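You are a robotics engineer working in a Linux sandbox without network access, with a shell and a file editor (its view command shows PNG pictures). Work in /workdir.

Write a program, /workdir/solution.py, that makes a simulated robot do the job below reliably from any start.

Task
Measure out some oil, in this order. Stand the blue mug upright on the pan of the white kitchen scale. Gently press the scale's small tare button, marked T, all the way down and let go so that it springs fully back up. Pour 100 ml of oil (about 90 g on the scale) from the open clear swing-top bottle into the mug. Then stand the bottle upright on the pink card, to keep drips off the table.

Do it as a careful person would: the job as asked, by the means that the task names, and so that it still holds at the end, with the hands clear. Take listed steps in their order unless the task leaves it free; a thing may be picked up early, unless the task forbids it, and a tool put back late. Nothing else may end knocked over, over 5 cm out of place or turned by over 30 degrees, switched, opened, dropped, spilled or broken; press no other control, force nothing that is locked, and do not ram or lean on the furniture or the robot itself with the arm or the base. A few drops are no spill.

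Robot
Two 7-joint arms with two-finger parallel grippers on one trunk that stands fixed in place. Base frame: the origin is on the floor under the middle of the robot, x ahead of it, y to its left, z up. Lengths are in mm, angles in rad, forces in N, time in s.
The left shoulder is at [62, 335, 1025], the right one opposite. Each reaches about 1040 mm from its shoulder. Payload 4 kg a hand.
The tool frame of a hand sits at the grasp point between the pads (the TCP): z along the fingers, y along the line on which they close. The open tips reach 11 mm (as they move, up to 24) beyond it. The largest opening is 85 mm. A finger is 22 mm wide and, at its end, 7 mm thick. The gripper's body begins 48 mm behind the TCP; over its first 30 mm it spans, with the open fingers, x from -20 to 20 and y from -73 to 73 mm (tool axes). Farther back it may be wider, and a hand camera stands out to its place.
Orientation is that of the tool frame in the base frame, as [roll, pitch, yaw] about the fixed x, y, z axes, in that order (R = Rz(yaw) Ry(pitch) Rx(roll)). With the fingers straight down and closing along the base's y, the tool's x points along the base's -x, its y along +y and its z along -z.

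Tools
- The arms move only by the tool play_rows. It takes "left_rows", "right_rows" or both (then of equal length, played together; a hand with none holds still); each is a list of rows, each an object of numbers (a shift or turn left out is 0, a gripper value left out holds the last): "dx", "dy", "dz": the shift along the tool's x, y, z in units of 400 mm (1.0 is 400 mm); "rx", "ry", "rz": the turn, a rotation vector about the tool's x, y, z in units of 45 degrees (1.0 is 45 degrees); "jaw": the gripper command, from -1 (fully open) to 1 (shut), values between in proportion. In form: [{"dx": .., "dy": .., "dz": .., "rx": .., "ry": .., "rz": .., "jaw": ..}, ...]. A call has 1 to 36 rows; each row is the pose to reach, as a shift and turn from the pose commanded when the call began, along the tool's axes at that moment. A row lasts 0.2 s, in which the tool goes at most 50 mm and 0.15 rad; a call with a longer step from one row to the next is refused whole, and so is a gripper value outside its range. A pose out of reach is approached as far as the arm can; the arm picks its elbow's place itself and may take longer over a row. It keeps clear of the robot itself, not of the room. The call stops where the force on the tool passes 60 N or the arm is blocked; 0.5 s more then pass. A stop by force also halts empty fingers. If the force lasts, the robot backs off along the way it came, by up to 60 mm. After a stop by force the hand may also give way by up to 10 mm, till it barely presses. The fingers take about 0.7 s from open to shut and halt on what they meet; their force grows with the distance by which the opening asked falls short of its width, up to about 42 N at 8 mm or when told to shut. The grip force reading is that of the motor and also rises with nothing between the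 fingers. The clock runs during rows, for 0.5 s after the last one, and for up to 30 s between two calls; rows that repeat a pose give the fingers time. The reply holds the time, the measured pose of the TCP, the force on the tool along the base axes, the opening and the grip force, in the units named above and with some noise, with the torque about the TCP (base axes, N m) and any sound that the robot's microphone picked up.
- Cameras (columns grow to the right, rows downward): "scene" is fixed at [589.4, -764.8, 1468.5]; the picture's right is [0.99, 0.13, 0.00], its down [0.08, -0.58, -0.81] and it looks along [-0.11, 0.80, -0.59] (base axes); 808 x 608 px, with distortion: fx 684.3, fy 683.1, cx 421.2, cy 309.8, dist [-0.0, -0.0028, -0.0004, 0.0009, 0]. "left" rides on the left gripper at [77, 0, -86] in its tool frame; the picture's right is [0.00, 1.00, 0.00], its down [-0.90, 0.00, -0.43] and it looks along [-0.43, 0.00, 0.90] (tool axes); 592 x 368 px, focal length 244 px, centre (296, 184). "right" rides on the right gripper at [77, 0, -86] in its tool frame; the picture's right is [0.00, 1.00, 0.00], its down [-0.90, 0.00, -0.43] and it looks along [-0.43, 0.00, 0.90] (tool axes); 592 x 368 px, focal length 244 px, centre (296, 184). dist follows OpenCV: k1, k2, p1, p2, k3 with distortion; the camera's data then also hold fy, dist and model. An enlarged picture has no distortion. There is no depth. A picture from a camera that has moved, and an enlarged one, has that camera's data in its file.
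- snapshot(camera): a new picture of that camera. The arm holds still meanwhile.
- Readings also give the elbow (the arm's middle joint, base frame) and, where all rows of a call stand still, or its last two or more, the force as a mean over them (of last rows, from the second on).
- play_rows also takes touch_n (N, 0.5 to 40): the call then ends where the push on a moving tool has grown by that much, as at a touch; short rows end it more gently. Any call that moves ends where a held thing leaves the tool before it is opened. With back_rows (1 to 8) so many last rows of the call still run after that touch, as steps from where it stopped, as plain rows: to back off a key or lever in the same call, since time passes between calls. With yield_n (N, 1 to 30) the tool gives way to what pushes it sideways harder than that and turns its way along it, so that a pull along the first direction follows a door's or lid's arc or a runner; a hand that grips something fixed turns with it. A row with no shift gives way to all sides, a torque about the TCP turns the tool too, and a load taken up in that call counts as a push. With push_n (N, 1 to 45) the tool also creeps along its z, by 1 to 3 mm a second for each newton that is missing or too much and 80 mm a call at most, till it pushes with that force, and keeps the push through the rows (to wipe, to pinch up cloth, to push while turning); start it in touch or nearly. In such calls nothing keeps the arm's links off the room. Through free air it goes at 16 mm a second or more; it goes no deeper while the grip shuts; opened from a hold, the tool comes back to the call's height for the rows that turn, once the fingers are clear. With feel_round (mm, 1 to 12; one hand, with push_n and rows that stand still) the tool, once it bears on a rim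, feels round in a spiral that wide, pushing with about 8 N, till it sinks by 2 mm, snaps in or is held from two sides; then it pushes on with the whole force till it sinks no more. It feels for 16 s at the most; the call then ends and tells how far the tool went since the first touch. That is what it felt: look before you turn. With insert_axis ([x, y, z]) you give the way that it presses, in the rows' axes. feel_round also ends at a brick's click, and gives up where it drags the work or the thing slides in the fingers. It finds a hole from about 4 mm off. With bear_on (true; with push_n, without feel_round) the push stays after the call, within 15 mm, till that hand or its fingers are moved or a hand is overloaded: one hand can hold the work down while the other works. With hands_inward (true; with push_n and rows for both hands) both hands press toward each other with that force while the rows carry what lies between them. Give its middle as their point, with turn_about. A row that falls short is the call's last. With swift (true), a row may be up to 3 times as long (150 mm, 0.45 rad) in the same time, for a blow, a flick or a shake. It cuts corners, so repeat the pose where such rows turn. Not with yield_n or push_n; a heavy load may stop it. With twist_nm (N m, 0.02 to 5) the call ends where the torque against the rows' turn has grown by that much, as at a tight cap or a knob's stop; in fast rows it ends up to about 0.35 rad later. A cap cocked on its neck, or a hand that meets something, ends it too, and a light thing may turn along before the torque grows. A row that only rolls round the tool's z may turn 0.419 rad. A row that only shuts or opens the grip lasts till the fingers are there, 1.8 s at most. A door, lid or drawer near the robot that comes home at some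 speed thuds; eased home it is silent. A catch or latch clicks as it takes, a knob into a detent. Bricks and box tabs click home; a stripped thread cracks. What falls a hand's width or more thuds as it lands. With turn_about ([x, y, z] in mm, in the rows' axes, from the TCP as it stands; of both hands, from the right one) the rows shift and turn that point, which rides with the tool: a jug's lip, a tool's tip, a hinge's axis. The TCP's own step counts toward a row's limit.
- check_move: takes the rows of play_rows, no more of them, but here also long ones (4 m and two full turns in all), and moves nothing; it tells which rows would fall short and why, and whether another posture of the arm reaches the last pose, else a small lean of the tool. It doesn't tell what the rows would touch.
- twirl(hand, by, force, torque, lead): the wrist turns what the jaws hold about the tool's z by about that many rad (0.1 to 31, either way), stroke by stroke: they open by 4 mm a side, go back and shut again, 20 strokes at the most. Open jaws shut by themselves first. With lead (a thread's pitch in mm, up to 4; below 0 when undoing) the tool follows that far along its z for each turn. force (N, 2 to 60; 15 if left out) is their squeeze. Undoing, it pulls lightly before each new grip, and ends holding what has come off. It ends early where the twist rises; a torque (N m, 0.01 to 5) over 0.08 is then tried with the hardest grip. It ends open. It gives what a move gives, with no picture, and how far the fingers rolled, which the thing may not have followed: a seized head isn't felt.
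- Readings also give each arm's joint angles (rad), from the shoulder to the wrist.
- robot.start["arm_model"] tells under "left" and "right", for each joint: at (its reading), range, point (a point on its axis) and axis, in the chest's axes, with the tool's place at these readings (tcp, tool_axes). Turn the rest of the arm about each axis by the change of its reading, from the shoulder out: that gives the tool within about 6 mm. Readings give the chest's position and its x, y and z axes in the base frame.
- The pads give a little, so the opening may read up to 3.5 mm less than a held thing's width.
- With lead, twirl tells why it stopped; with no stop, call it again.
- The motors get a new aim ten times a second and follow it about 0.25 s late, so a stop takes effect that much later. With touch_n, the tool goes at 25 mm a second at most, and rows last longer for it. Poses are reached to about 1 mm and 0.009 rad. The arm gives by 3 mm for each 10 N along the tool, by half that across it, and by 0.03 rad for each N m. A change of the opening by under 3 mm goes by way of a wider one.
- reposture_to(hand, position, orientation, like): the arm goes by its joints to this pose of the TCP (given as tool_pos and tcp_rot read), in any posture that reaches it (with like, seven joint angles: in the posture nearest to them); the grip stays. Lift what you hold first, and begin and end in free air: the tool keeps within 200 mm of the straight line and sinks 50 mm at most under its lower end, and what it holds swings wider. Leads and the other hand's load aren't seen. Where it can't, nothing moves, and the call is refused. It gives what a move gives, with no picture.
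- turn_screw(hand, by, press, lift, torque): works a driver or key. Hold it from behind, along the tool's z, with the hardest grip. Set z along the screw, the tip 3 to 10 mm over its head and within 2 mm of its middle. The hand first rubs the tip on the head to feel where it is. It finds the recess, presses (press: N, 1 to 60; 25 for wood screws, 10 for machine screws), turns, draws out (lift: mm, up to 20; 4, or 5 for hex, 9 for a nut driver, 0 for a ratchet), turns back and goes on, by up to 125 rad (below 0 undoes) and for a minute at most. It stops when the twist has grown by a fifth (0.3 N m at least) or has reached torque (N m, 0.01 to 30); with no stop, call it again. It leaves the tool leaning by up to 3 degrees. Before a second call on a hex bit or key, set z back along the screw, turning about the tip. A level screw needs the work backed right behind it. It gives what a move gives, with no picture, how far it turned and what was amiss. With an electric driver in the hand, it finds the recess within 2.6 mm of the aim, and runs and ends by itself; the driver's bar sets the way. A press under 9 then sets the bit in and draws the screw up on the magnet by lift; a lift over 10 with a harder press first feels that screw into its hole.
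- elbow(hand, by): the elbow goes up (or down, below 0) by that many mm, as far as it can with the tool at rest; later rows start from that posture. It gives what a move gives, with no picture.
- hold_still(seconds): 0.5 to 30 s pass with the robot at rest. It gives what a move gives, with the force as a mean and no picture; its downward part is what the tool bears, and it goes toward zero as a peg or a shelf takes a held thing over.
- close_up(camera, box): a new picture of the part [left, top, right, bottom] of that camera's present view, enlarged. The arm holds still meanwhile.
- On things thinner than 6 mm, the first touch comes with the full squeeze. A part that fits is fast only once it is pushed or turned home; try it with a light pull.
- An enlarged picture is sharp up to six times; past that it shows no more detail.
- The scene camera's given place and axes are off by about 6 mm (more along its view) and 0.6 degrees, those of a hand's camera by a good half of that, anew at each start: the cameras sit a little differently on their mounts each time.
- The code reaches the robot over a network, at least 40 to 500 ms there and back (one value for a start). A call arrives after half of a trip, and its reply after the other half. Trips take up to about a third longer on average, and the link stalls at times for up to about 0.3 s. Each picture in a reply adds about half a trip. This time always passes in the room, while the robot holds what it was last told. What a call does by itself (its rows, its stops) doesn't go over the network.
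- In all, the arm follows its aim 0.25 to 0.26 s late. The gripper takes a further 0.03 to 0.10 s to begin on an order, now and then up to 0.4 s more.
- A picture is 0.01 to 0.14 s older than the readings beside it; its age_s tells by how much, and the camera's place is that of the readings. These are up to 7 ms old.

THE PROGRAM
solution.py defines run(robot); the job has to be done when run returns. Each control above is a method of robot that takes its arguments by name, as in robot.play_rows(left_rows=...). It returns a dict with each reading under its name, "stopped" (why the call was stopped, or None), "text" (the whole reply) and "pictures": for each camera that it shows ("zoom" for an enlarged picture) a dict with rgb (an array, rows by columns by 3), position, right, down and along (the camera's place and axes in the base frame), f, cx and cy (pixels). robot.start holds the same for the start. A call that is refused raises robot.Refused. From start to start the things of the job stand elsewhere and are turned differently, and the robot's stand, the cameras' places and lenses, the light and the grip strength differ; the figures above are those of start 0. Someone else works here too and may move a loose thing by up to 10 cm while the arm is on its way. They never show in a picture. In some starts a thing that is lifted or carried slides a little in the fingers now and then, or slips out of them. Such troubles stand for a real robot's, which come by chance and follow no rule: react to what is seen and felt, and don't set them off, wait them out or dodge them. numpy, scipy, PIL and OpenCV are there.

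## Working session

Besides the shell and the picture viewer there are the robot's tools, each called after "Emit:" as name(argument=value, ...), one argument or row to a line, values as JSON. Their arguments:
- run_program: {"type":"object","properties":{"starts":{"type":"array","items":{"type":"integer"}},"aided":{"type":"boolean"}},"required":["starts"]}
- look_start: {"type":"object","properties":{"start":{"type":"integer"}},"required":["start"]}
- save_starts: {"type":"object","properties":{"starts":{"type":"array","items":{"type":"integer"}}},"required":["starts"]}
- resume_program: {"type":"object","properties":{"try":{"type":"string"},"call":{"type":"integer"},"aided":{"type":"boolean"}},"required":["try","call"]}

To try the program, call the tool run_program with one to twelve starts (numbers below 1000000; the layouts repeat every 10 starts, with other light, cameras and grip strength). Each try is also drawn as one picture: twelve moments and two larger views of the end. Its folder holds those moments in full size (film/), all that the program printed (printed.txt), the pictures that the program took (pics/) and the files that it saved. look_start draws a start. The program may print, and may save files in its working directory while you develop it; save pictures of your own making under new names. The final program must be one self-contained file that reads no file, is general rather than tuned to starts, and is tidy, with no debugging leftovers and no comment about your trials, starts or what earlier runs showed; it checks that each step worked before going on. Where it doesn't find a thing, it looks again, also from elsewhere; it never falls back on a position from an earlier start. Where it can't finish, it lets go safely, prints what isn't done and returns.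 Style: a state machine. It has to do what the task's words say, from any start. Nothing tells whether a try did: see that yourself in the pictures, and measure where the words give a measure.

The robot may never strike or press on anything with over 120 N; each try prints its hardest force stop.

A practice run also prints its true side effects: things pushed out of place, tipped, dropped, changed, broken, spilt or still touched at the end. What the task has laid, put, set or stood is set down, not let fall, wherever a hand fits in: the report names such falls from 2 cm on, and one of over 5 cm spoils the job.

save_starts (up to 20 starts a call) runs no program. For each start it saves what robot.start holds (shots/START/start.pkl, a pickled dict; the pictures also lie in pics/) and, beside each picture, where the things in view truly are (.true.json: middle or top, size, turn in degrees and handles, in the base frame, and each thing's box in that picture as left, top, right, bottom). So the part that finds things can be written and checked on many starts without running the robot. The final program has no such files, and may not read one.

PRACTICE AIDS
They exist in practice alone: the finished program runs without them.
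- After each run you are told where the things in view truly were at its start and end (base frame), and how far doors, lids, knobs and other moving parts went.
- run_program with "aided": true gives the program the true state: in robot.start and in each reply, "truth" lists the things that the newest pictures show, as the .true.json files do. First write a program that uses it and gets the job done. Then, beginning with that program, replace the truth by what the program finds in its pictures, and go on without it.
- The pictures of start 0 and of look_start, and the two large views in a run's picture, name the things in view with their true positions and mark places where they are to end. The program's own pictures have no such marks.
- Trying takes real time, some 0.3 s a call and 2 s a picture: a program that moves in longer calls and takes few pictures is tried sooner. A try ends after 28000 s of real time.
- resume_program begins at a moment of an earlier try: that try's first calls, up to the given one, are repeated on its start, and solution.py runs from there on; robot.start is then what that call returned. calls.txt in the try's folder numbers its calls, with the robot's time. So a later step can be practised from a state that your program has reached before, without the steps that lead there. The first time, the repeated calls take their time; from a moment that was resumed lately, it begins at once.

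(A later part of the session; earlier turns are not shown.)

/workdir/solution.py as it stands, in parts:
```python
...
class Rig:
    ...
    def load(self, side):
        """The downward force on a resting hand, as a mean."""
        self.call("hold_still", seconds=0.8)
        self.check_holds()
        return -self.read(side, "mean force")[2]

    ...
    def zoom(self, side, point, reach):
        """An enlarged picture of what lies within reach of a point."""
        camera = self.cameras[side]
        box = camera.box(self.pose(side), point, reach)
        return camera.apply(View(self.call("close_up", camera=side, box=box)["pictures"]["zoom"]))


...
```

Emit:
run_program(
  starts=[100,101,102,103,104,105,106,107,108,109],
)

```text
start 100: the program ran to its end; ended at 483 s after 283 calls; force stops 0; side effects: none; picture: runs/025_start100/film.png
truly, at the start (base frame, mm): mug middle [422.0, -268.0, 847.0], turned 123.0 degrees; kitchen scale pan top [618.0, 100.0, 818.0], turned -90.0 degrees; kitchen scale tare button middle [514.0, 45.0, 819.0], slid to -0.0 (shut 0.0, open 2.0); swing-top bottle middle [809.0, -47.0, 930.0], turned 7.0 degrees; order card middle [572.0, -176.0, 800.0], turned -26.0 degrees; kitchen scale middle [600.0, 100.0, 809.0], turned -90.0 degrees; bottle cap middle [707.0, -245.0, 913.0], turned 3.0 degrees; bottle stopper middle [782.0, -21.0, 996.0], turned to 115.0 degrees (shut 0.0, open 115.0); dropper cap middle [705.0, -203.0, 875.0], turned -117.0 degrees; dropper cap middle [733.0, -178.0, 875.0], turned -134.0 degrees; oil bottle middle [707.0, -245.0, 863.0], turned 3.0 degrees; dropper cap middle [745.0, -220.0, 875.0], turned 73.0 degrees; dropper bottle middle [705.0, -203.0, 853.0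], turned -117.0 degrees; bottle cap middle [747.0, -259.0, 894.0], turned 108.0 degrees; bottle cap middle [753.0, -301.0, 913.0], turned 162.0 degrees; wire lever middle [824.0, -62.0, 1017.0], turned to 0.1 degrees (shut 34.0, open 0.0)
truly, at the end (base frame, mm): mug middle [621.0, 80.0, 865.0], turned -74.0 degrees; kitchen scale pan top [618.0, 100.0, 818.0], turned -90.0 degrees; kitchen scale tare button middle [514.0, 45.0, 819.0], slid to -0.0 (shut 0.0, open 2.0); swing-top bottle middle [571.0, -175.0, 930.0], turned -4.0 degrees; order card middle [572.0, -176.0, 800.0], turned -26.0 degrees; wire lever middle [583.0, -192.0, 1017.0], turned to 3.0 degrees (shut 34.0, open 0.0); bottle stopper middle [550.0, -144.0, 996.0], turned to 115.0 degrees (shut 0.0, open 115.0)
truly, parts that move: kitchen scale tare button slides from 0 (shut) to 2 (open) mm: -0 at the start, -0 to 2 on the way, -0 at the end; bottle stopper turns from 0 (shut) to 115 (open) degrees: 115 at the start, 115 to 115 on the way, 115 at the end; wire lever turns from 34 (shut) to 0 (open) degrees: 0.1 at the start, 0.1 to 3 on the way, 3 at the end; tool drawer slides from 0 (shut) to 310 (open) mm: 0 at the start, 0 to 0 on the way, 0 at the end
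Trouble in take_bottle: the left hand has lifted no weight
Done: 90 g of oil are in the mug, and the bottle stands on the card.

start 101: the program ran to its end; ended at 411 s after 263 calls; force stops 0; side effects: none; picture: runs/025_start101/film.png
truly, at the start (base frame, mm): mug middle [459.0, -182.0, 847.0], turned 114.0 degrees; kitchen scale pan top [568.0, 150.0, 818.0], turned -90.0 degrees; kitchen scale tare button middle [464.0, 95.0, 819.0], slid to -0.0 (shut 0.0, open 2.0); swing-top bottle middle [893.0, -123.0, 930.0], turned 15.0 degrees; order card middle [601.0, -9.0, 800.0], turned 15.0 degrees; bottle cap middle [657.0, -195.0, 913.0], turned 3.0 degrees; dropper cap middle [655.0, -153.0, 875.0], turned -117.0 degrees; kitchen scale middle [550.0, 150.0, 809.0], turned -90.0 degrees; bottle cap middle [703.0, -251.0, 913.0], turned 162.0 degrees; dropper cap middle [683.0, -128.0, 875.0], turned -134.0 degrees; dropper cap middle [695.0, -170.0, 875.0], turned 73.0 degrees; bottle cap middle [697.0, -209.0, 894.0], turned 108.0 degrees; oil bottle middle [657.0, -195.0, 863.0], turned 3.0 degrees; dropper bottle middle [655.0, -153.0, 853.0], turned -117.0 degrees; oil bottle middle [732.0, -153.0, 904.0], turned -161.0 degrees; lemon sign middle [744.0, -340.0, 928.0], turned -84.0 degrees
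truly, at the end (base frame, mm): mug middle [570.0, 132.0, 865.0], turned -75.0 degrees; kitchen scale tare button middle [464.0, 95.0, 819.0], slid to -0.0 (shut 0.0, open 2.0); swing-top bottle middle [598.0, -8.0, 930.0], turned 27.0 degrees; order card middle [601.0, -9.0, 800.0], turned 15.0 degrees; bottle stopper middle [564.0, 8.0, 996.0], turned to 115.0 degrees (shut 0.0, open 115.0); wire lever middle [617.0, -17.0, 1017.0], turned to 2.1 degrees (shut 34.0, open 0.0); bottle cap middle [657.0, -195.0, 913.0], turned 3.0 degrees; dropper cap middle [655.0, -153.0, 875.0], turned -117.0 degrees
truly, parts that move: kitchen scale tare button slides from 0 (shut) to 2 (open) mm: -0 at the start, -0 to 2 on the way, -0 at the end; bottle stopper turns from 0 (shut) to 115 (open) degrees: 115 at the start, 115 to 115 on the way, 115 at the end; wire lever turns from 34 (shut) to 0 (open) degrees: 0.1 at the start, 0.1 to 2.1 on the way, 2.1 at the end; lavender jar clasp turns from 184 (shut) to 9 (open) degrees: 9 at the start, 9 to 9 on the way, 9 at the end; tool drawer slides from 0 (shut) to 310 (open) mm: 0 at the start, 0 to 0 on the way, 0 at the end; lavender jar lid turns from 0 (shut) to 200 (open) degrees: 200 at the start, 200 to 200 on the way, 200 at the end
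Done: 91 g of oil are in the mug, and the bottle stands on the card.

start 102: the program ran to its end; ended at 366 s after 232 calls; force stops 0; side effects: none; picture: runs/025_start102/film.png
truly, at the start (base frame, mm): mug middle [443.0, -260.0, 847.0], turned -85.0 degrees; kitchen scale pan top [518.0, 100.0, 818.0], turned -90.0 degrees; kitchen scale tare button middle [414.0, 45.0, 819.0], slid to -0.0 (shut 0.0, open 2.0); swing-top bottle middle [765.0, -91.0, 930.0], turned -90.0 degrees; order card middle [620.0, -70.0, 800.0], turned 0.0 degrees; kitchen scale middle [500.0, 100.0, 809.0], turned -90.0 degrees; wire lever middle [748.0, -104.0, 1017.0], turned to 0.0 degrees (shut 34.0, open 0.0); bottle stopper middle [795.0, -68.0, 996.0], turned to 115.0 degrees (shut 0.0, open 115.0); bottle cap middle [607.0, -245.0, 913.0], turned 3.0 degrees; dropper cap middle [633.0, -177.0, 875.0], turned -134.0 degrees; dropper cap middle [605.0, -203.0, 875.0], turned -117.0 degrees
truly, at the end (base frame, mm): mug middle [530.0, 98.0, 865.0], turned -8.0 degrees; kitchen scale tare button middle [414.0, 45.0, 819.0], slid to -0.0 (shut 0.0, open 2.0); swing-top bottle middle [615.0, -64.0, 930.0], turned -96.0 degrees; order card middle [620.0, -70.0, 800.0], turned 0.0 degrees; wire lever middle [597.0, -75.0, 1017.0], turned to 1.8 degrees (shut 34.0, open 0.0); bottle stopper middle [647.0, -44.0, 996.0], turned to 115.0 degrees (shut 0.0, open 115.0); bottle cap middle [607.0, -245.0, 913.0], turned 3.0 degrees; dropper cap middle [605.0, -203.0, 875.0], turned -117.0 degrees; dropper cap middle [633.0, -177.0, 875.0], turned -134.0 degrees; dropper cap middle [645.0, -220.0, 875.0], turned 73.0 degrees; bottle cap middle [653.0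, -301.0, 913.0], turned 162.0 degrees; bottle cap middle [647.0, -259.0, 894.0], turned 108.0 degrees; oil bottle middle [682.0, -202.0, 904.0], turned -161.0 degrees; oil bottle middle [607.0, -245.0, 863.0], turned 3.0 degrees; dropper bottle middle [605.0, -203.0, 853.0], turned -117.0 degrees
truly, parts that move: kitchen scale tare button slides from 0 (shut) to 2 (open) mm: -0 at the start, -0 to 2 on the way, -0 at the end; wire lever turns from 34 (shut) to 0 (open) degrees: 0 at the start, 0 to 1.8 on the way, 1.8 at the end; bottle stopper turns from 0 (shut) to 115 (open) degrees: 115 at the start, 115 to 115 on the way, 115 at the end; lavender jar clasp turns from 184 (shut) to 9 (open) degrees: 9 at the start, 9 to 9 on the way, 9 at the end; tool drawer slides from 0 (shut) to 310 (open) mm: 0 at the start, 0 to 0 on the way, 0 at the end
Done: 90 g of oil are in the mug, and the bottle stands on the card.

start 103: the program ran to its end; ended at 467 s after 228 calls; force stops 0; side effects: none; picture: runs/025_start103/film.png
truly, at the start (base frame, mm): mug middle [473.0, -185.0, 847.0], turned 115.0 degrees; kitchen scale pan top [618.0, 100.0, 818.0], turned -90.0 degrees; kitchen scale tare button middle [514.0, 45.0, 819.0], slid to -0.0 (shut 0.0, open 2.0); swing-top bottle middle [934.0, -161.0, 930.0], turned -177.0 degrees; order card middle [720.0, -70.0, 800.0], turned 0.0 degrees; bottle cap middle [707.0, -245.0, 913.0], turned 3.0 degrees; dropper cap middle [705.0, -203.0, 875.0], turned -117.0 degrees; dropper cap middle [733.0, -178.0, 875.0], turned -134.0 degrees; dropper cap middle [745.0, -220.0, 875.0], turned 73.0 degrees; oil bottle middle [707.0, -245.0, 863.0], turned 3.0 degrees; bottle cap middle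 [747.0, -259.0, 894.0], turned 108.0 degrees; dropper bottle middle [705.0, -203.0, 853.0], turned -117.0 degrees; bottle cap middle [753.0, -301.0, 913.0], turned 162.0 degrees; kitchen scale middle [600.0, 100.0, 809.0], turned -90.0 degrees; oil bottle middle [782.0, -203.0, 904.0], turned -161.0 degrees; dropper bottle middle [733.0, -178.0, 853.0], turned -134.0 degrees
truly, at the end (base frame, mm): mug middle [619.0, 83.0, 865.0], turned -77.0 degrees; kitchen scale tare button middle [514.0, 45.0, 819.0], slid to -0.0 (shut 0.0, open 2.0); swing-top bottle middle [718.0, -68.0, 930.0], turned -163.0 degrees; order card middle [720.0, -70.0, 800.0], turned 0.0 degrees; wire lever middle [701.0, -56.0, 1016.0], turned to 3.3 degrees (shut 34.0, open 0.0); bottle stopper middle [749.0, -90.0, 996.0], turned to 115.0 degrees (shut 0.0, open 115.0); bottle cap middle [707.0, -245.0, 913.0], turned 3.0 degrees; dropper cap middle [705.0, -203.0, 875.0], turned -117.0 degrees; dropper cap middle [733.0, -178.0, 875.0], turned -134.0 degrees; dropper cap middle [745.0, -220.0, 875.0], turned 73.0 degrees; bottle cap middle [753.0, -301.0, 913.0], turned 162.0 degrees; bottle cap middle [747.0, -259.0, 894.0], turned 108.0 degrees; oil bottle middle [782.0, -203.0, 904.0], turned -161.0 degrees; oil bottle middle [707.0, -245.0, 863.0], turned 3.0 degrees; dropper bottle middle [705.0, -203.0, 853.0], turned -117.0 degrees
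truly, parts that move: kitchen scale tare button slides from 0 (shut) to 2 (open) mm: -0 at the start, -0 to 2 on the way, -0 at the end; wire lever turns from 34 (shut) to 0 (open) degrees: 0.1 at the start, 0.1 to 3.3 on the way, 3.3 at the end; bottle stopper turns from 0 (shut) to 115 (open) degrees: 115 at the start, 114 to 115 on the way, 115 at the end; tool drawer slides from 0 (shut) to 310 (open) mm: 0 at the start, 0 to 0 on the way, 0 at the end; lavender jar clasp turns from 184 (shut) to 9 (open) degrees: 9 at the start, 9 to 9 on the way, 9 at the end; lavender jar lid turns from 0 (shut) to 200 (open) degrees: 200 at the start, 200 to 200 on the way, 200 at the end
Done: 91 g of oil are in the mug, and the bottle stands on the card.

start 104: the program ran to its end; ended at 398 s after 250 calls; force stops 0; side effects: none; picture: runs/025_start104/film.png
truly, at the start (base frame, mm): mug middle [379.0, -83.0, 847.0], turned 45.0 degrees; kitchen scale pan top [568.0, 100.0, 818.0], turned -90.0 degrees; kitchen scale tare button middle [464.0, 45.0, 819.0], slid to -0.0 (shut 0.0, open 2.0); swing-top bottle middle [824.0, -70.0, 930.0], turned -97.0 degrees; order card middle [670.0, -70.0, 800.0], turned 0.0 degrees; bottle cap middle [657.0, -245.0, 913.0], turned 3.0 degrees; dropper cap middle [655.0, -203.0, 875.0], turned -117.0 degrees; dropper cap middle [683.0, -177.0, 875.0], turned -134.0 degrees; dropper cap middle [695.0, -220.0, 875.0], turned 73.0 degrees; bottle cap middle [703.0, -301.0, 913.0], turned 162.0 degrees; bottle cap middle [697.0, -259.0, 894.0], turned 108.0 degrees; oil bottle middle [657.0, -245.0, 863.0], turned 3.0 degrees; dropper bottle middle [655.0, -203.0, 853.0], turned -117.0 degrees; oil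 bottle middle [732.0, -202.0, 904.0], turned -161.0 degrees; kitchen scale middle [550.0, 100.0, 809.0], turned -90.0 degrees; bottle cap middle [719.0, -179.0, 878.0], turned -42.0 degrees
truly, at the end (base frame, mm): mug middle [580.0, 89.0, 865.0], turned -41.0 degrees; kitchen scale tare button middle [464.0, 45.0, 819.0], slid to -0.0 (shut 0.0, open 2.0); swing-top bottle middle [673.0, -65.0, 930.0], turned -122.0 degrees; order card middle [670.0, -70.0, 800.0], turned 0.0 degrees; wire lever middle [652.0, -68.0, 1017.0], turned to 2.4 degrees (shut 34.0, open 0.0); bottle stopper middle [710.0, -61.0, 996.0], turned to 115.0 degrees (shut 0.0, open 115.0); bottle cap middle [657.0, -245.0, 913.0], turned 3.0 degrees; dropper cap middle [655.0, -203.0, 875.0], turned -117.0 degrees; dropper cap middle [683.0, -177.0, 875.0], turned -134.0 degrees; dropper cap middle [695.0, -220.0, 875.0], turned 73.0 degrees; bottle cap middle [703.0, -301.0, 913.0], turned 162.0 degrees; bottle cap middle [697.0, -259.0, 894.0], turned 108.0 degrees; oil bottle middle [732.0, -202.0, 904.0], turned -161.0 degrees; oil bottle middle [657.0, -245.0, 863.0], turned 3.0 degrees; dropper bottle middle [655.0, -203.0, 853.0], turned -117.0 degrees
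truly, parts that move: kitchen scale tare button slides from 0 (shut) to 2 (open) mm: -0 at the start, -0 to 2 on the way, -0 at the end; wire lever turns from 34 (shut) to 0 (open) degrees: 0.1 at the start, 0.1 to 2.4 on the way, 2.4 at the end; bottle stopper turns from 0 (shut) to 115 (open) degrees: 115 at the start, 115 to 115 on the way, 115 at the end; tool drawer slides from 0 (shut) to 310 (open) mm: 0 at the start, 0 to 0 on the way, 0 at the end
Done: 90 g of oil are in the mug, and the bottle stands on the card.

start 105: the program ran to its end; ended at 385 s after 279 calls; force stops 0; side effects: none; picture: runs/025_start105/film.png
truly, at the start (base frame, mm): mug middle [516.0, -292.0, 847.0], turned 40.0 degrees; kitchen scale pan top [568.0, 50.0, 818.0], turned -90.0 degrees; kitchen scale tare button middle [464.0, -5.0, 819.0], slid to -0.0 (shut 0.0, open 2.0); swing-top bottle middle [934.0, -217.0, 930.0], turned 129.0 degrees; order card middle [670.0, -120.0, 800.0], turned 0.0 degrees; kitchen scale middle [550.0, 50.0, 809.0], turned -90.0 degrees
truly, at the end (base frame, mm): mug middle [582.0, 53.0, 865.0], turned 8.0 degrees; kitchen scale tare button middle [464.0, -5.0, 819.0], slid to -0.0 (shut 0.0, open 2.0); swing-top bottle middle [659.0, -113.0, 930.0], turned 110.0 degrees; order card middle [670.0, -120.0, 800.0], turned 0.0 degrees; bottle stopper middle [639.0, -145.0, 996.0], turned to 115.0 degrees (shut 0.0, open 115.0); wire lever middle [670.0, -95.0, 1017.0], turned to 2.8 degrees (shut 34.0, open 0.0); candle snuffer middle [498.0, 480.0, 818.0], turned 2.0 degrees; bottle cap middle [657.0, -295.0, 913.0], turned 3.0 degrees; dropper cap middle [655.0, -253.0, 875.0], turned -117.0 degrees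; dropper cap middle [683.0, -228.0, 875.0], turned -134.0 degrees; stone mortar middle [490.0, 630.0, 838.0], turned -90.0 degrees; dropper cap middle [695.0, -270.0, 875.0], turned 73.0 degrees; bottle cap middle [697.0, -309.0, 894.0], turned 108.0 degrees; bottle cap middle [703.0, -351.0, 913.0], turned 162.0 degrees; oil bottle middle [732.0, -253.0, 904.0], turned -161.0 degrees
truly, parts that move: kitchen scale tare button slides from 0 (shut) to 2 (open) mm: -0 at the start, -0 to 2 on the way, -0 at the end; wire lever turns from 34 (shut) to 0 (open) degrees: 0.1 at the start, 0.1 to 2.8 on the way, 2.8 at the end; bottle stopper turns from 0 (shut) to 115 (open) degrees: 115 at the start, 114.2 to 115 on the way, 115 at the end; tool drawer slides from 0 (shut) to 310 (open) mm: 0 at the start, 0 to 0 on the way, 0 at the end; lavender jar clasp turns from 184 (shut) to 9 (open) degrees: 9 at the start, 9 to 9 on the way, 9 at the end; lavender jar lid turns from 0 (shut) to 200 (open) degrees: 200 at the start, 200 to 200 on the way, 200 at the end
Done: 90 g of oil are in the mug, and the bottle stands on the card.

start 106: the program ran to its end; ended at 379 s after 262 calls; force stops 0; side effects: none; picture: runs/025_start106/film.png
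truly, at the start (base frame, mm): mug middle [362.0, -213.0, 847.0], turned -66.0 degrees; kitchen scale pan top [518.0, 50.0, 818.0], turned -90.0 degrees; kitchen scale tare button middle [414.0, -5.0, 819.0], slid to -0.0 (shut 0.0, open 2.0); swing-top bottle middle [876.0, -213.0, 930.0], turned -167.0 degrees; order card middle [476.0, -152.0, 800.0], turned -93.0 degrees; bottle cap middle [607.0, -295.0, 913.0], turned 3.0 degrees; kitchen scale middle [500.0, 50.0, 809.0], turned -90.0 degrees; dropper cap middle [605.0, -253.0, 875.0], turned -117.0 degrees; bottle cap middle [653.0, -351.0, 913.0], turned 162.0 degrees; dropper cap middle [633.0, -228.0, 875.0], turned -134.0 degrees; dropper cap middle [645.0, -270.0, 875.0], turned 73.0 degrees; bottle cap middle [647.0, -309.0, 894.0], turned 108.0 degrees; oil bottle middle [607.0, -295.0, 863.0], turned 3.0 degrees; dropper bottle middle [605.0, -253.0, 853.0], turned -117.0 degrees; lemon sign middle [694.0, -440.0, 928.0], turned -84.0 degrees; oil bottle middle [682.0, -253.0, 904.0], turned -161.0 degrees
truly, at the end (base frame, mm): mug middle [535.0, 44.0, 865.0], turned -10.0 degrees; kitchen scale pan top [518.0, 50.0, 818.0], turned -90.0 degrees; kitchen scale tare button middle [414.0, -5.0, 819.0], slid to -0.0 (shut 0.0, open 2.0); swing-top bottle middle [477.0, -151.0, 930.0], turned 149.0 degrees; order card middle [476.0, -152.0, 800.0], turned -93.0 degrees; wire lever middle [475.0, -130.0, 1017.0], turned to 2.9 degrees (shut 34.0, open 0.0); bottle stopper middle [481.0, -188.0, 996.0], turned to 115.0 degrees (shut 0.0, open 115.0); candle snuffer middle [448.0, 480.0, 818.0], turned 2.0 degrees; stone mortar middle [440.0, 630.0, 838.0], turned -90.0 degrees
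truly, parts that move: kitchen scale tare button slides from 0 (shut) to 2 (open) mm: -0 at the start, -0 to 2 on the way, -0 at the end; wire lever turns from 34 (shut) to 0 (open) degrees: 0.1 at the start, 0.1 to 2.9 on the way, 2.9 at the end; bottle stopper turns from 0 (shut) to 115 (open) degrees: 115 at the start, 114 to 115 on the way, 115 at the end; lavender jar clasp turns from 184 (shut) to 9 (open) degrees: 9 at the start, 9 to 9 on the way, 9 at the end; tool drawer slides from 0 (shut) to 310 (open) mm: 0 at the start, 0 to 0 on the way, 0 at the end; lavender jar lid turns from 0 (shut) to 200 (open) degrees: 200 at the start, 200 to 200 on the way, 200 at the end
Done: 90 g of oil are in the mug, and the bottle stands on the card.

start 107: the program ran to its end; ended at 403 s after 243 calls; force stops 0; side effects: none; picture: runs/025_start107/film.png
truly, at the start (base frame, mm): mug middle [466.0, -382.0, 847.0], turned -14.0 degrees; kitchen scale pan top [568.0, 50.0, 818.0], turned -90.0 degrees; kitchen scale tare button middle [464.0, -5.0, 819.0], slid to -0.0 (shut 0.0, open 2.0); swing-top bottle middle [822.0, -116.0, 930.0], turned -10.0 degrees; order card middle [514.0, -213.0, 800.0], turned 51.0 degrees; kitchen scale middle [550.0, 50.0, 809.0], turned -90.0 degrees
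truly, at the end (base frame, mm): mug middle [582.0, 57.0, 865.0], turned 22.0 degrees; kitchen scale tare button middle [464.0, -5.0, 819.0], slid to -0.0 (shut 0.0, open 2.0); swing-top bottle middle [512.0, -216.0, 930.0], turned -54.0 degrees; order card middle [514.0, -213.0, 800.0], turned 51.0 degrees; wire lever middle [506.0, -236.0, 1017.0], turned to 1.8 degrees (shut 34.0, open 0.0); bottle stopper middle [523.0, -180.0, 996.0], turned to 115.0 degrees (shut 0.0, open 115.0)
truly, parts that move: kitchen scale tare button slides from 0 (shut) to 2 (open) mm: -0 at the start, -0 to 2 on the way, -0 at the end; bottle stopper turns from 0 (shut) to 115 (open) degrees: 115 at the start, 115 to 115 on the way, 115 at the end; wire lever turns from 34 (shut) to 0 (open) degrees: 0.1 at the start, 0.1 to 1.8 on the way, 1.8 at the end; tool drawer slides from 0 (shut) to 310 (open) mm: 0 at the start, 0 to 0 on the way, 0 at the end
Done: 90 g of oil are in the mug, and the bottle stands on the card.

start 108: the program ran to its end; ended at 497 s after 253 calls; force stops 0; side effects: none; picture: runs/025_start108/film.png
truly, at the start (base frame, mm): mug middle [441.0, -280.0, 847.0], turned 1.0 degrees; kitchen scale pan top [568.0, 100.0, 818.0], turned -90.0 degrees; kitchen scale tare button middle [464.0, 45.0, 819.0], slid to -0.0 (shut 0.0, open 2.0); swing-top bottle middle [923.0, -166.0, 930.0], turned -45.0 degrees; order card middle [528.0, -70.0, 800.0], turned 146.0 degrees; bottle cap middle [657.0, -245.0, 913.0], turned 3.0 degrees; bottle cap middle [703.0, -301.0, 913.0], turned 162.0 degrees; dropper cap middle [655.0, -203.0, 875.0], turned -117.0 degrees; lemon sign middle [744.0, -390.0, 928.0], turned -84.0 degrees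; bottle cap middle [697.0, -259.0, 894.0], turned 108.0 degrees; oil bottle middle [657.0, -245.0, 863.0], turned 3.0 degrees; dropper cap middle [695.0, -220.0, 875.0], turned 73.0 degrees; dropper cap middle [683.0, -178.0, 875.0], turned -134.0 degrees; rose jar clasp middle [703.0, -488.0, 910.0], turned to 9.0 degrees (shut 184.0, open 9.0); dropper bottle middle [655.0, -203.0, 853.0], turned -117.0 degrees; oil bottle middle [703.0, -301.0, 863.0], turned 162.0 degrees
truly, at the end (base frame, mm): mug middle [587.0, 108.0, 865.0], turned 23.0 degrees; kitchen scale pan top [568.0, 100.0, 818.0], turned -90.0 degrees; kitchen scale tare button middle [464.0, 45.0, 819.0], slid to -0.0 (shut 0.0, open 2.0); swing-top bottle middle [529.0, -70.0, 930.0], turned -54.0 degrees; order card middle [528.0, -70.0, 800.0], turned 146.0 degrees; wire lever middle [523.0, -90.0, 1017.0], turned to 2.2 degrees (shut 34.0, open 0.0); bottle stopper middle [540.0, -34.0, 996.0], turned to 115.0 degrees (shut 0.0, open 115.0); candle snuffer middle [498.0, 530.0, 818.0], turned 2.0 degrees; stone mortar middle [490.0, 680.0, 838.0], turned -90.0 degrees
truly, parts that move: kitchen scale tare button slides from 0 (shut) to 2 (open) mm: -0 at the start, -0 to 2 on the way, -0 at the end; rose jar clasp turns from 184 (shut) to 9 (open) degrees: 9 at the start, 9 to 9 on the way, 9 at the end; bottle stopper turns from 0 (shut) to 115 (open) degrees: 115 at the start, 115 to 115 on the way, 115 at the end; wire lever turns from 34 (shut) to 0 (open) degrees: 0.1 at the start, 0.1 to 2.2 on the way, 2.2 at the end; tool drawer slides from 0 (shut) to 310 (open) mm: 0 at the start, 0 to 0 on the way, 0 at the end; lavender jar clasp turns from 184 (shut) to 9 (open) degrees: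 9 at the start, 9 to 9 on the way, 9 at the end; lavender jar lid turns from 0 (shut) to 200 (open) degrees: 200 at the start, 200 to 200 on the way, 200 at the end
Done: 90 g of oil are in the mug, and the bottle stands on the card.

start 109: the program ran to its end; ended at 466 s after 283 calls; force stops 0; side effects: none; picture: runs/025_start109/film.png
truly, at the start (base frame, mm): mug middle [356.0, -158.0, 847.0], turned 73.0 degrees; kitchen scale pan top [518.0, 100.0, 818.0], turned -90.0 degrees; kitchen scale tare button middle [414.0, 45.0, 819.0], slid to -0.0 (shut 0.0, open 2.0); swing-top bottle middle [765.0, -92.0, 930.0], turned -90.0 degrees; order card middle [620.0, -70.0, 800.0], turned 0.0 degrees; bottle cap middle [607.0, -245.0, 913.0], turned 3.0 degrees; dropper cap middle [605.0, -203.0, 875.0], turned -117.0 degrees; dropper cap middle [633.0, -178.0, 875.0], turned -134.0 degrees; dropper cap middle [645.0, -220.0, 875.0], turned 73.0 degrees; kitchen scale middle [500.0, 100.0, 809.0], turned -90.0 degrees; bottle cap middle [647.0, -259.0, 894.0], turned 108.0 degrees; oil bottle middle [607.0, -245.0, 863.0], turned 3.0 degrees; dropper bottle middle [605.0, -203.0, 853.0], turned -117.0 degrees; bottle cap middle [653.0, -301.0, 913.0], turned 162.0 degrees; oil bottle middle [682.0, -203.0, 904.0], turned -161.0 degrees; bottle cap middle [669.0, -180.0, 878.0], turned -42.0 degrees
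truly, at the end (base frame, mm): mug middle [533.0, 97.0, 865.0], turned -5.0 degrees; kitchen scale tare button middle [414.0, 45.0, 819.0], slid to -0.0 (shut 0.0, open 2.0); swing-top bottle middle [612.0, -66.0, 930.0], turned -106.0 degrees; order card middle [620.0, -70.0, 800.0], turned 0.0 degrees; wire lever middle [592.0, -74.0, 1017.0], turned to 2.5 degrees (shut 34.0, open 0.0); bottle stopper middle [647.0, -52.0, 996.0], turned to 115.0 degrees (shut 0.0, open 115.0); candle snuffer middle [448.0, 530.0, 818.0], turned 2.0 degrees; bottle cap middle [607.0, -245.0, 913.0], turned 3.0 degrees; dropper cap middle [605.0, -203.0, 875.0], turned -117.0 degrees; dropper cap middle [633.0, -178.0, 875.0], turned -134.0 degrees; stone mortar middle [440.0, 680.0, 838.0], turned -90.0 degrees; dropper cap middle [645.0, -220.0, 875.0], turned 73.0 degrees; bottle cap middle [653.0, -301.0, 913.0], turned 162.0 degrees; bottle cap middle [647.0, -259.0, 894.0], turned 108.0 degrees; oil bottle middle [682.0, -203.0, 904.0], turned -161.0 degrees; oil bottle middle [607.0, -245.0, 863.0], turned 3.0 degrees
truly, parts that move: kitchen scale tare button slides from 0 (shut) to 2 (open) mm: -0 at the start, -0 to 2 on the way, -0 at the end; bottle stopper turns from 0 (shut) to 115 (open) degrees: 115 at the start, 115 to 115 on the way, 115 at the end; wire lever turns from 34 (shut) to 0 (open) degrees: 0 at the start, 0 to 2.5 on the way, 2.5 at the end; lavender jar clasp turns from 184 (shut) to 9 (open) degrees: 9 at the start, 9 to 9 on the way, 9 at the end; tool drawer slides from 0 (shut) to 310 (open) mm: 0 at the start, 0 to 0 on the way, 0 at the end
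Trouble in take_bottle: what the left hand held has slipped out of it
Done: 90 g of oil are in the mug, and the bottle stands on the card.
```

```bash
cd /workdir && ls runs/025_start100 runs/025_start100/film; ls runs/025_start100/pics | tail -12; head -5 runs/025_start100/calls.txt | cut -c1-300; cat > dev/ends.py <<'E'
import sys,glob,cv2,numpy as np
runs=sys.argv[1:]
ends=[];zs=[]
for r in runs:
    f=cv2.imread(f'/workdir/runs/{r}/film.png'); h,w=f.shape[:2]
    e=f[600:,640:].copy(); e=cv2.resize(e,(640,400)); cv2.putText(e,r[4:],(5,390),0,0.8,(255,255,255),2); ends.append(e)
    z=sorted(glob.glob(f'/workdir/runs/{r}/pics/*zoom*.png'))[-1]
    z=cv2.resize(cv2.imread(z),(256,256)); cv2.putText(z,r[9:],(5,20),0,0.7,(0,0,255),2); zs.append(z)
def grid(L,n):
    L=L+[np.zeros_like(L[0])]*(-len(L)%n); return np.vstack([np.hstack(L[i:i+n]) for i in range(0,len(L),n)])
cv2.imwrite('/workdir/tmp/ends.png',grid(ends,3)); cv2.imwrite('/workdir/tmp/zooms.png',grid(zs,5))
E
python dev/ends.py $(cd runs; ls -d 025_*)
```

```text
runs/025_start100:
calls.txt
film
film.png
pics
printed.txt
solution.py

runs/025_start100/film:
00_0s.png
01_34s.png
02_66s.png
03_93s.png
04_113s.png
05_142s.png
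06_176s.png
07_220s.png
08_273s.png
09_342s.png
10_401s.png
11_483s.png
294_zoom.json
294_zoom.png
296_zoom.json
296_zoom.png
306_right.json
306_right.png
310_right.json
310_right.png
318_left.json
318_left.png
321_right.json
321_right.png
1 2.7 s play_rows
2 13.1 s reposture_to
3 22.4 s reposture_to
4 23.7 s play_rows
5 23.9 s snapshot
```

View /workdir/tmp/zooms.png

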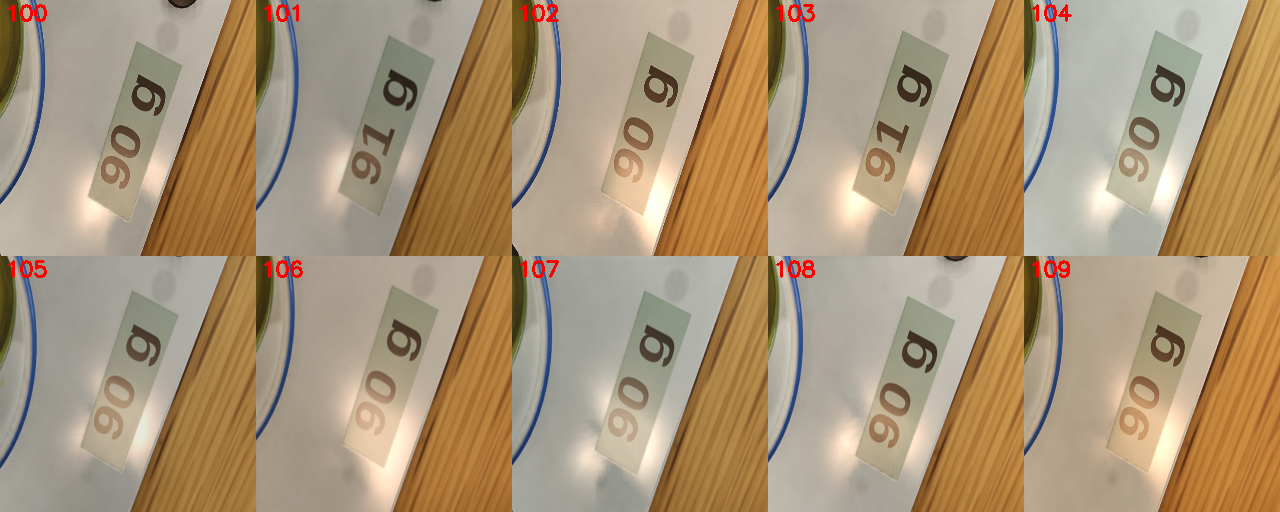

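View /workdir/tmp/ends.png

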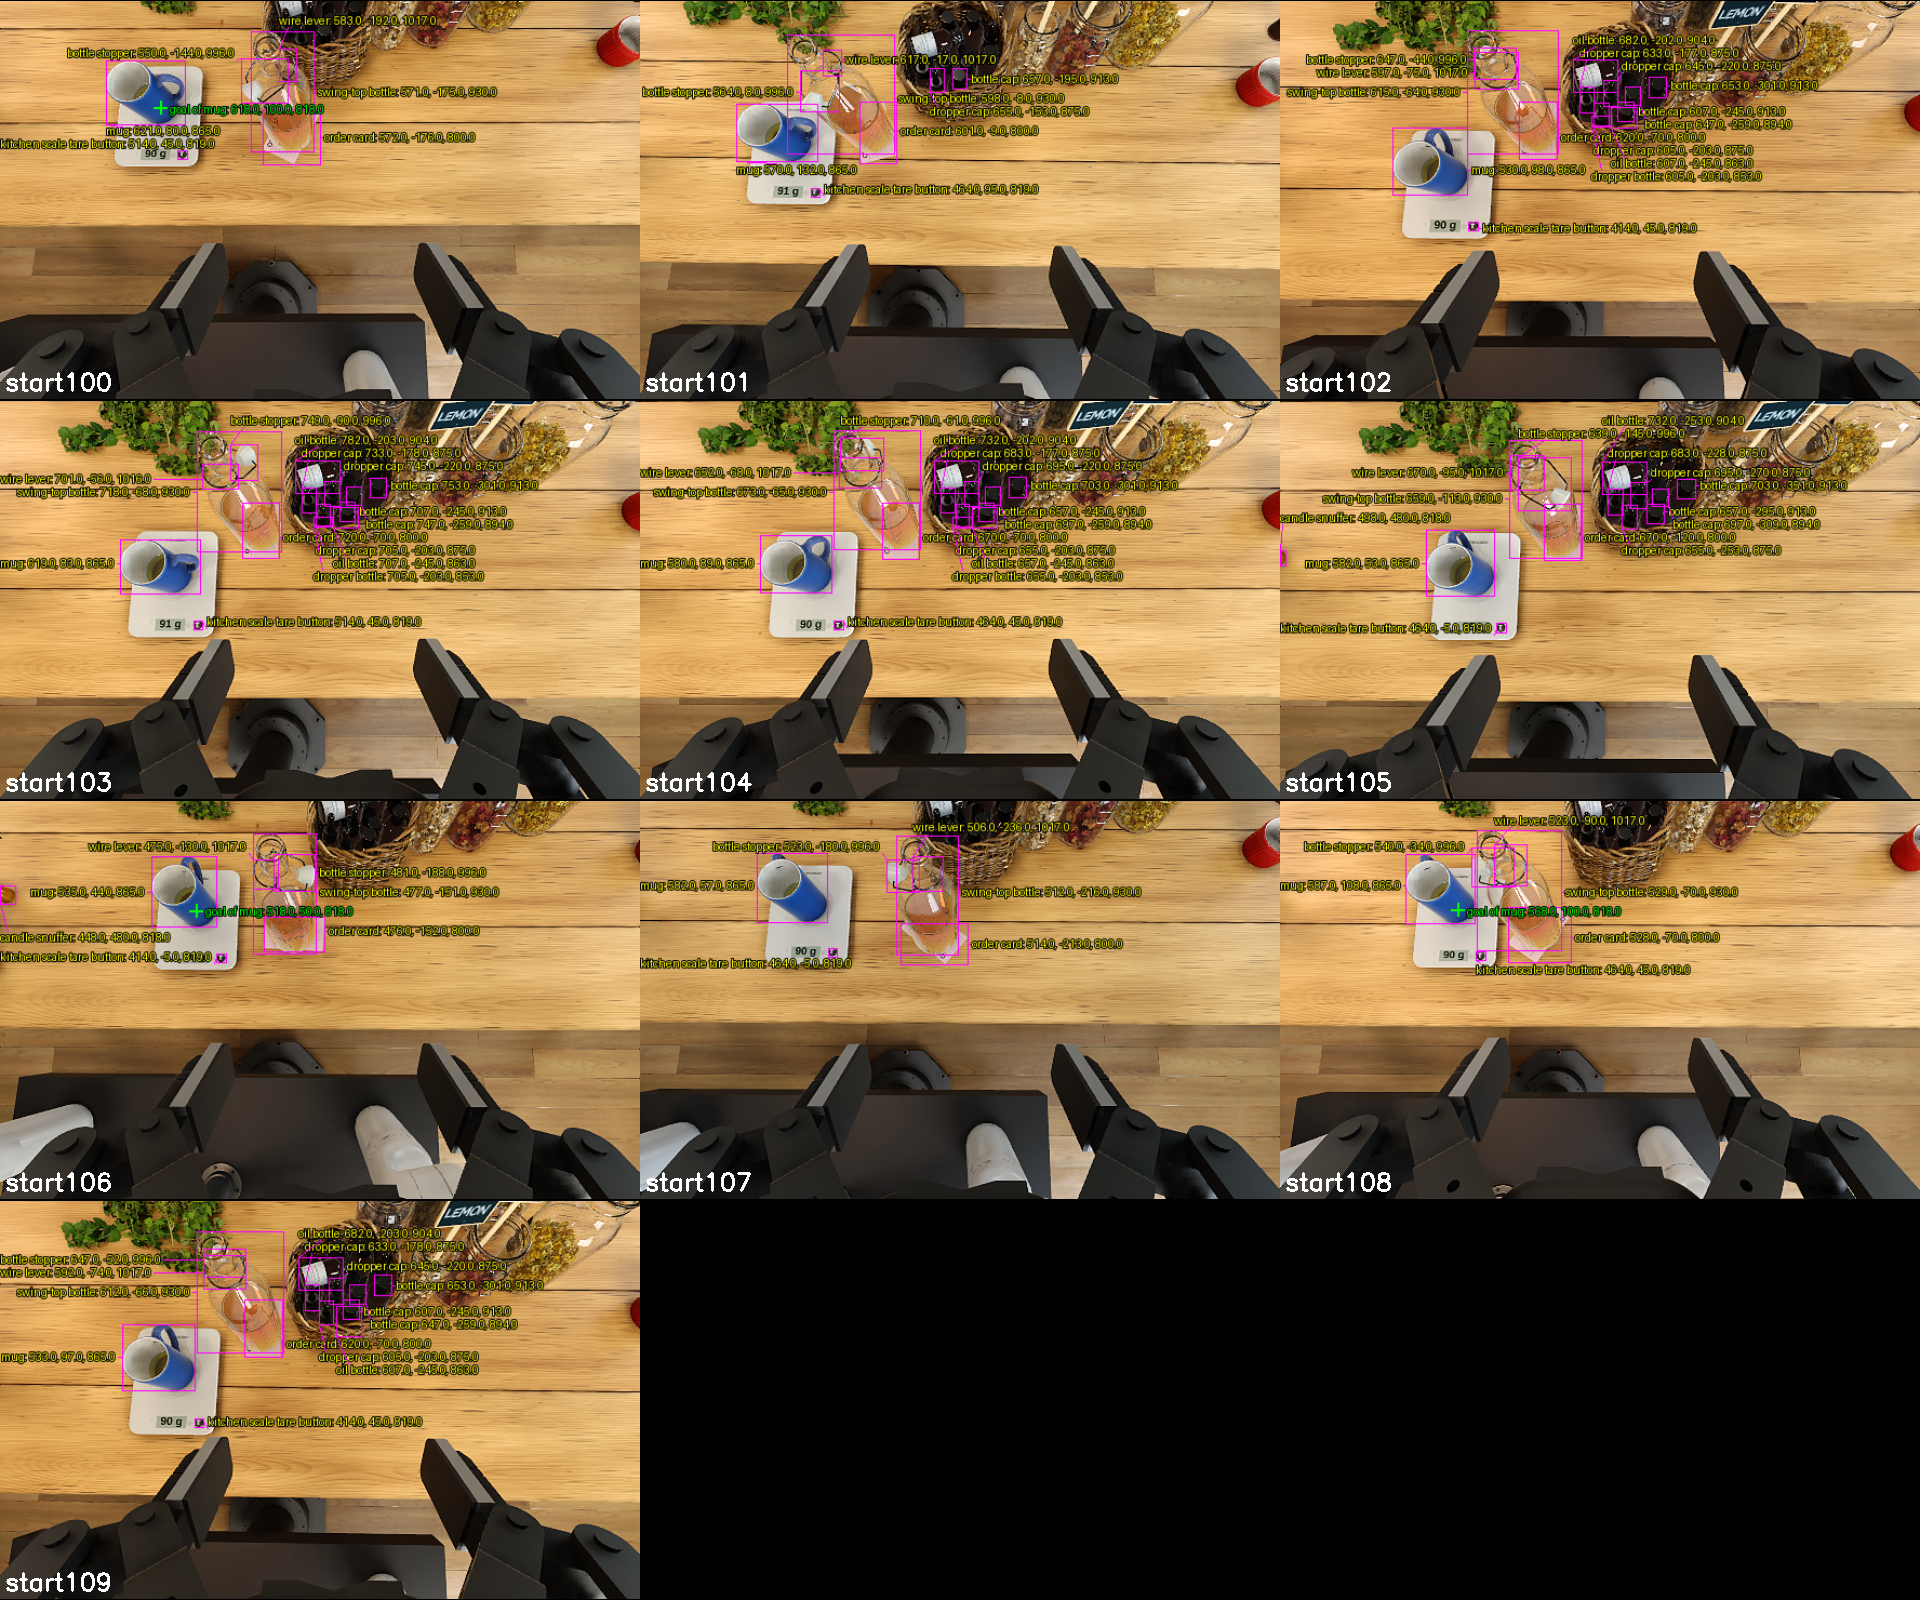

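```bash
cd /workdir && cp solution.py keep/solution_025.py && for r in 100 109; do echo == $r; cat runs/025_start$r/printed.txt; awk '{printf "%s:%s:%s ", $1,$2,$4}' runs/025_start$r/calls.txt | sed 's/play_rows/p/g; s/snapshot/S/g; s/close_up/Z/g; s/hold_still/h/g; s/reposture_to/RP/g' | cut -c1-2300; echo; done
```

```text
== 100
Trouble in take_bottle: the left hand has lifted no weight
Done: 90 g of oil are in the mug, and the bottle stands on the card.
1:2.7:p 2:13.1:RP 3:22.4:RP 4:23.7:p 5:23.9:S 6:24.2:S 7:26.0:p 8:26.1:S 9:26.5:S 10:28.3:p 11:28.4:S 12:28.8:S 13:30.6:p 14:30.8:S 15:31.1:S 16:32.9:p 17:33.1:S 18:33.4:S 19:35.1:p 20:35.3:S 21:35.6:S 22:37.4:p 23:37.6:S 24:37.9:S 25:53.2:p 26:57.6:p 27:57.8:S 28:60.0:p 29:60.2:S 30:61.6:p 31:65.9:p 32:67.7:p 33:71.2:p 34:72.7:h 35:72.9:S 36:81.7:p 37:85.6:p 38:87.0:h 39:92.8:p 40:94.0:p 41:95.5:h 42:95.7:S 43:97.7:p 44:101.0:p 45:102.5:h 46:106.6:p 47:107.7:p 48:109.2:h 49:110.2:p 50:113.3:p 51:113.5:S 52:115.6:p 53:119.5:p 54:123.1:p 55:125.0:p 56:125.1:S 57:127.0:p 58:129.3:p 59:130.8:h 60:133.8:p 61:135.3:h 62:136.4:p 63:137.9:h 64:139.0:p 65:140.5:h 66:141.6:p 67:143.1:h 68:144.9:p 69:146.8:p 70:148.6:p 71:149.7:p 72:149.9:Z 73:151.7:p 74:155.2:p 75:162.8:RP 76:167.2:p 77:167.4:S 78:169.3:p 79:169.5:S 80:171.3:p 81:175.6:p 82:177.6:p 83:180.5:p 84:182.0:h 85:183.4:h 86:184.7:p 87:185.8:p 88:187.3:h 89:189.0:p 90:192.1:p 91:196.5:p 92:204.2:RP 93:206.7:p 94:208.0:p 95:208.2:S 96:208.5:S 97:210.3:p 98:210.5:S 99:210.8:S 100:212.6:p 101:212.9:S 102:213.2:S 103:215.5:p 104:215.7:S 105:216.0:S 106:217.8:p 107:218.0:S 108:218.3:S 109:220.2:p 110:220.3:S 111:220.6:S 112:222.4:p 113:222.6:S 114:222.9:S 115:242.7:RP 116:247.1:p 117:247.3:S 118:249.2:p 119:249.4:S 120:251.1:p 121:255.5:p 122:257.0:p 123:259.9:p 124:261.4:h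 125:270.3:p 126:273.2:p 127:274.7:h 128:275.9:p 129:277.0:p 130:278.5:h 131:280.8:p 132:283.9:p 133:285.6:p 134:285.8:S 135:287.2:p 136:289.1:p 137:289.3:S 138:291.2:p 139:291.4:S 140:293.1:p 141:297.7:p 142:299.7:p 143:303.3:p 144:304.9:h 145:308.7:p 146:310.2:h 147:314.2:p 148:315.3:p 149:316.8:h 150:324.9:RP 151:327.2:p 152:331.5:p 153:334.4:p 154:336.7:p 155:339.4:p 156:342.1:p 157:344.8:p 158:346.2:h 159:346.6:Z 160:349.3:p 161:349.4:S 162:351.8:h 163:352.0:Z 164:354.3:h 165:354.4:Z 166:355.5:p 167:356.4:p 168:356.5:Z 169:357.6:p 170:357.8:Z 171:358.8:p 172:359.0:Z 173:360.0:p 174:360.2:Z 175:361.2:p 176:361.4:Z 177:362.5:p 178:362.6:Z 179:363.7:p 180:363.9:Z 181:364.9:p 182:365.1:Z 183:366.1:p 184:366.3:Z 185:367.3:p 186:367.5:Z 187:368.5:p 188:368.7:Z 189:369.8:p 190:370.0:Z 191:371.1:p 192:371.2:Z 193:372.3:p 194:372.5:Z 195:373.5:p 196:373.6:Z 197:374.7:p 198:374.9:Z 199:375.9:p 200:376.1:Z 201:377.1:p 202:377.3:Z 203:378.3:p 204:378.6:

== 109
Trouble in take_bottle: what the left hand held has slipped out of it
Done: 90 g of oil are in the mug, and the bottle stands on the card.
1:2.5:p 2:12.8:RP 3:22.8:RP 4:24.1:p 5:24.2:S 6:24.5:S 7:26.2:p 8:26.4:S 9:26.6:S 10:28.4:p 11:28.5:S 12:28.8:S 13:30.5:p 14:30.7:S 15:30.9:S 16:32.7:p 17:32.8:S 18:33.0:S 19:34.9:p 20:35.1:S 21:35.3:S 22:37.1:p 23:37.2:S 24:37.5:S 25:50.4:p 26:53.5:p 27:53.7:S 28:55.8:p 29:56.0:S 30:57.2:p 31:61.5:p 32:63.3:p 33:66.7:p 34:68.2:h 35:68.3:S 36:74.4:p 37:75.8:h 38:81.2:p 39:82.3:p 40:83.8:h 41:84.8:p 42:87.9:p 43:89.2:p 44:91.8:p 45:91.9:S 46:94.1:p 47:94.2:S 48:95.5:p 49:99.8:p 50:101.4:p 51:104.9:p 52:106.3:h 53:106.5:S 54:110.4:p 55:111.8:h 56:117.7:p 57:118.8:p 58:120.2:h 59:120.4:S 60:122.4:p 61:125.7:p 62:127.1:h 63:131.1:p 64:132.2:p 65:133.6:h 66:134.7:p 67:137.7:p 68:137.9:S 69:139.7:p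 70:143.2:p 71:146.7:p 72:148.5:p 73:148.7:S 74:150.5:p 75:152.7:p 76:154.2:h 77:157.3:p 78:158.7:h 79:159.8:p 80:161.2:h 81:162.3:p 82:163.8:h 83:164.8:p 84:166.3:h 85:168.1:p 86:170.0:p 87:171.7:p 88:172.7:p 89:172.9:Z 90:174.7:p 91:178.1:p 92:188.0:RP 93:193.7:p 94:193.9:S 95:195.8:p 96:195.9:S 97:197.6:p 98:201.9:p 99:203.4:p 100:206.2:p 101:207.7:p 102:210.8:p 103:215.6:p 104:224.2:RP 105:227.1:p 106:228.4:p 107:228.5:S 108:228.8:S 109:230.5:p 110:230.7:S 111:230.9:S 112:232.8:p 113:233.0:S 114:233.2:S 115:235.0:p 116:235.1:S 117:235.4:S 118:237.1:p 119:237.3:S 120:237.5:S 121:239.3:p 122:239.4:S 123:239.7:S 124:241.4:p 125:241.6:S 126:241.8:S 127:262.3:RP 128:267.4:p 129:267.6:S 130:269.4:p 131:269.6:S 132:271.3:p 133:275.6:p 134:277.0:p 135:280.7:p 136:282.1:h 137:291.8:p 138:295.8:p 139:297.3:h 140:301.0:p 141:302.1:p 142:303.6:h 143:312.6:RP 144:314.9:p 145:319.6:p 146:322.4:p 147:324.7:p 148:327.5:p 149:330.1:p 150:332.8:p 151:334.2:h 152:334.4:Z 153:337.0:p 154:337.2:S 155:339.4:h 156:339.6:Z 157:341.8:h 158:342.0:Z 159:343.0:p 160:343.8:p 161:344.0:Z 162:345.2:p 163:345.3:Z 164:346.3:p 165:346.4:Z 166:347.4:p 167:347.6:Z 168:348.5:p 169:348.7:Z 170:349.7:p 171:349.8:Z 172:350.8:p 173:350.9:Z 174:352.1:p 175:352.3:Z 176:353.2:p 177:353.4:Z 178:354.4:p 179:354.5:Z 180:355.5:p 181:355.6:Z 182:356.6:p 183:356.8:Z 184:357.7:p 185:357.9:Z 186:358.9:p 187:359.0:Z 188:360.0:p 189:360.1:Z 190:361.1:p 191:361.3:Z 192:362.2:p 193:362.4:Z 194:363.3:p 195:363.5:Z 196:364.5:p 197:364.6:Z 198:365.6:p 199:365.7:Z 200:366.8:p 201:367.0:Z 202:367.9:p 203:368.1:Z 204:369.1:p 205:
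```

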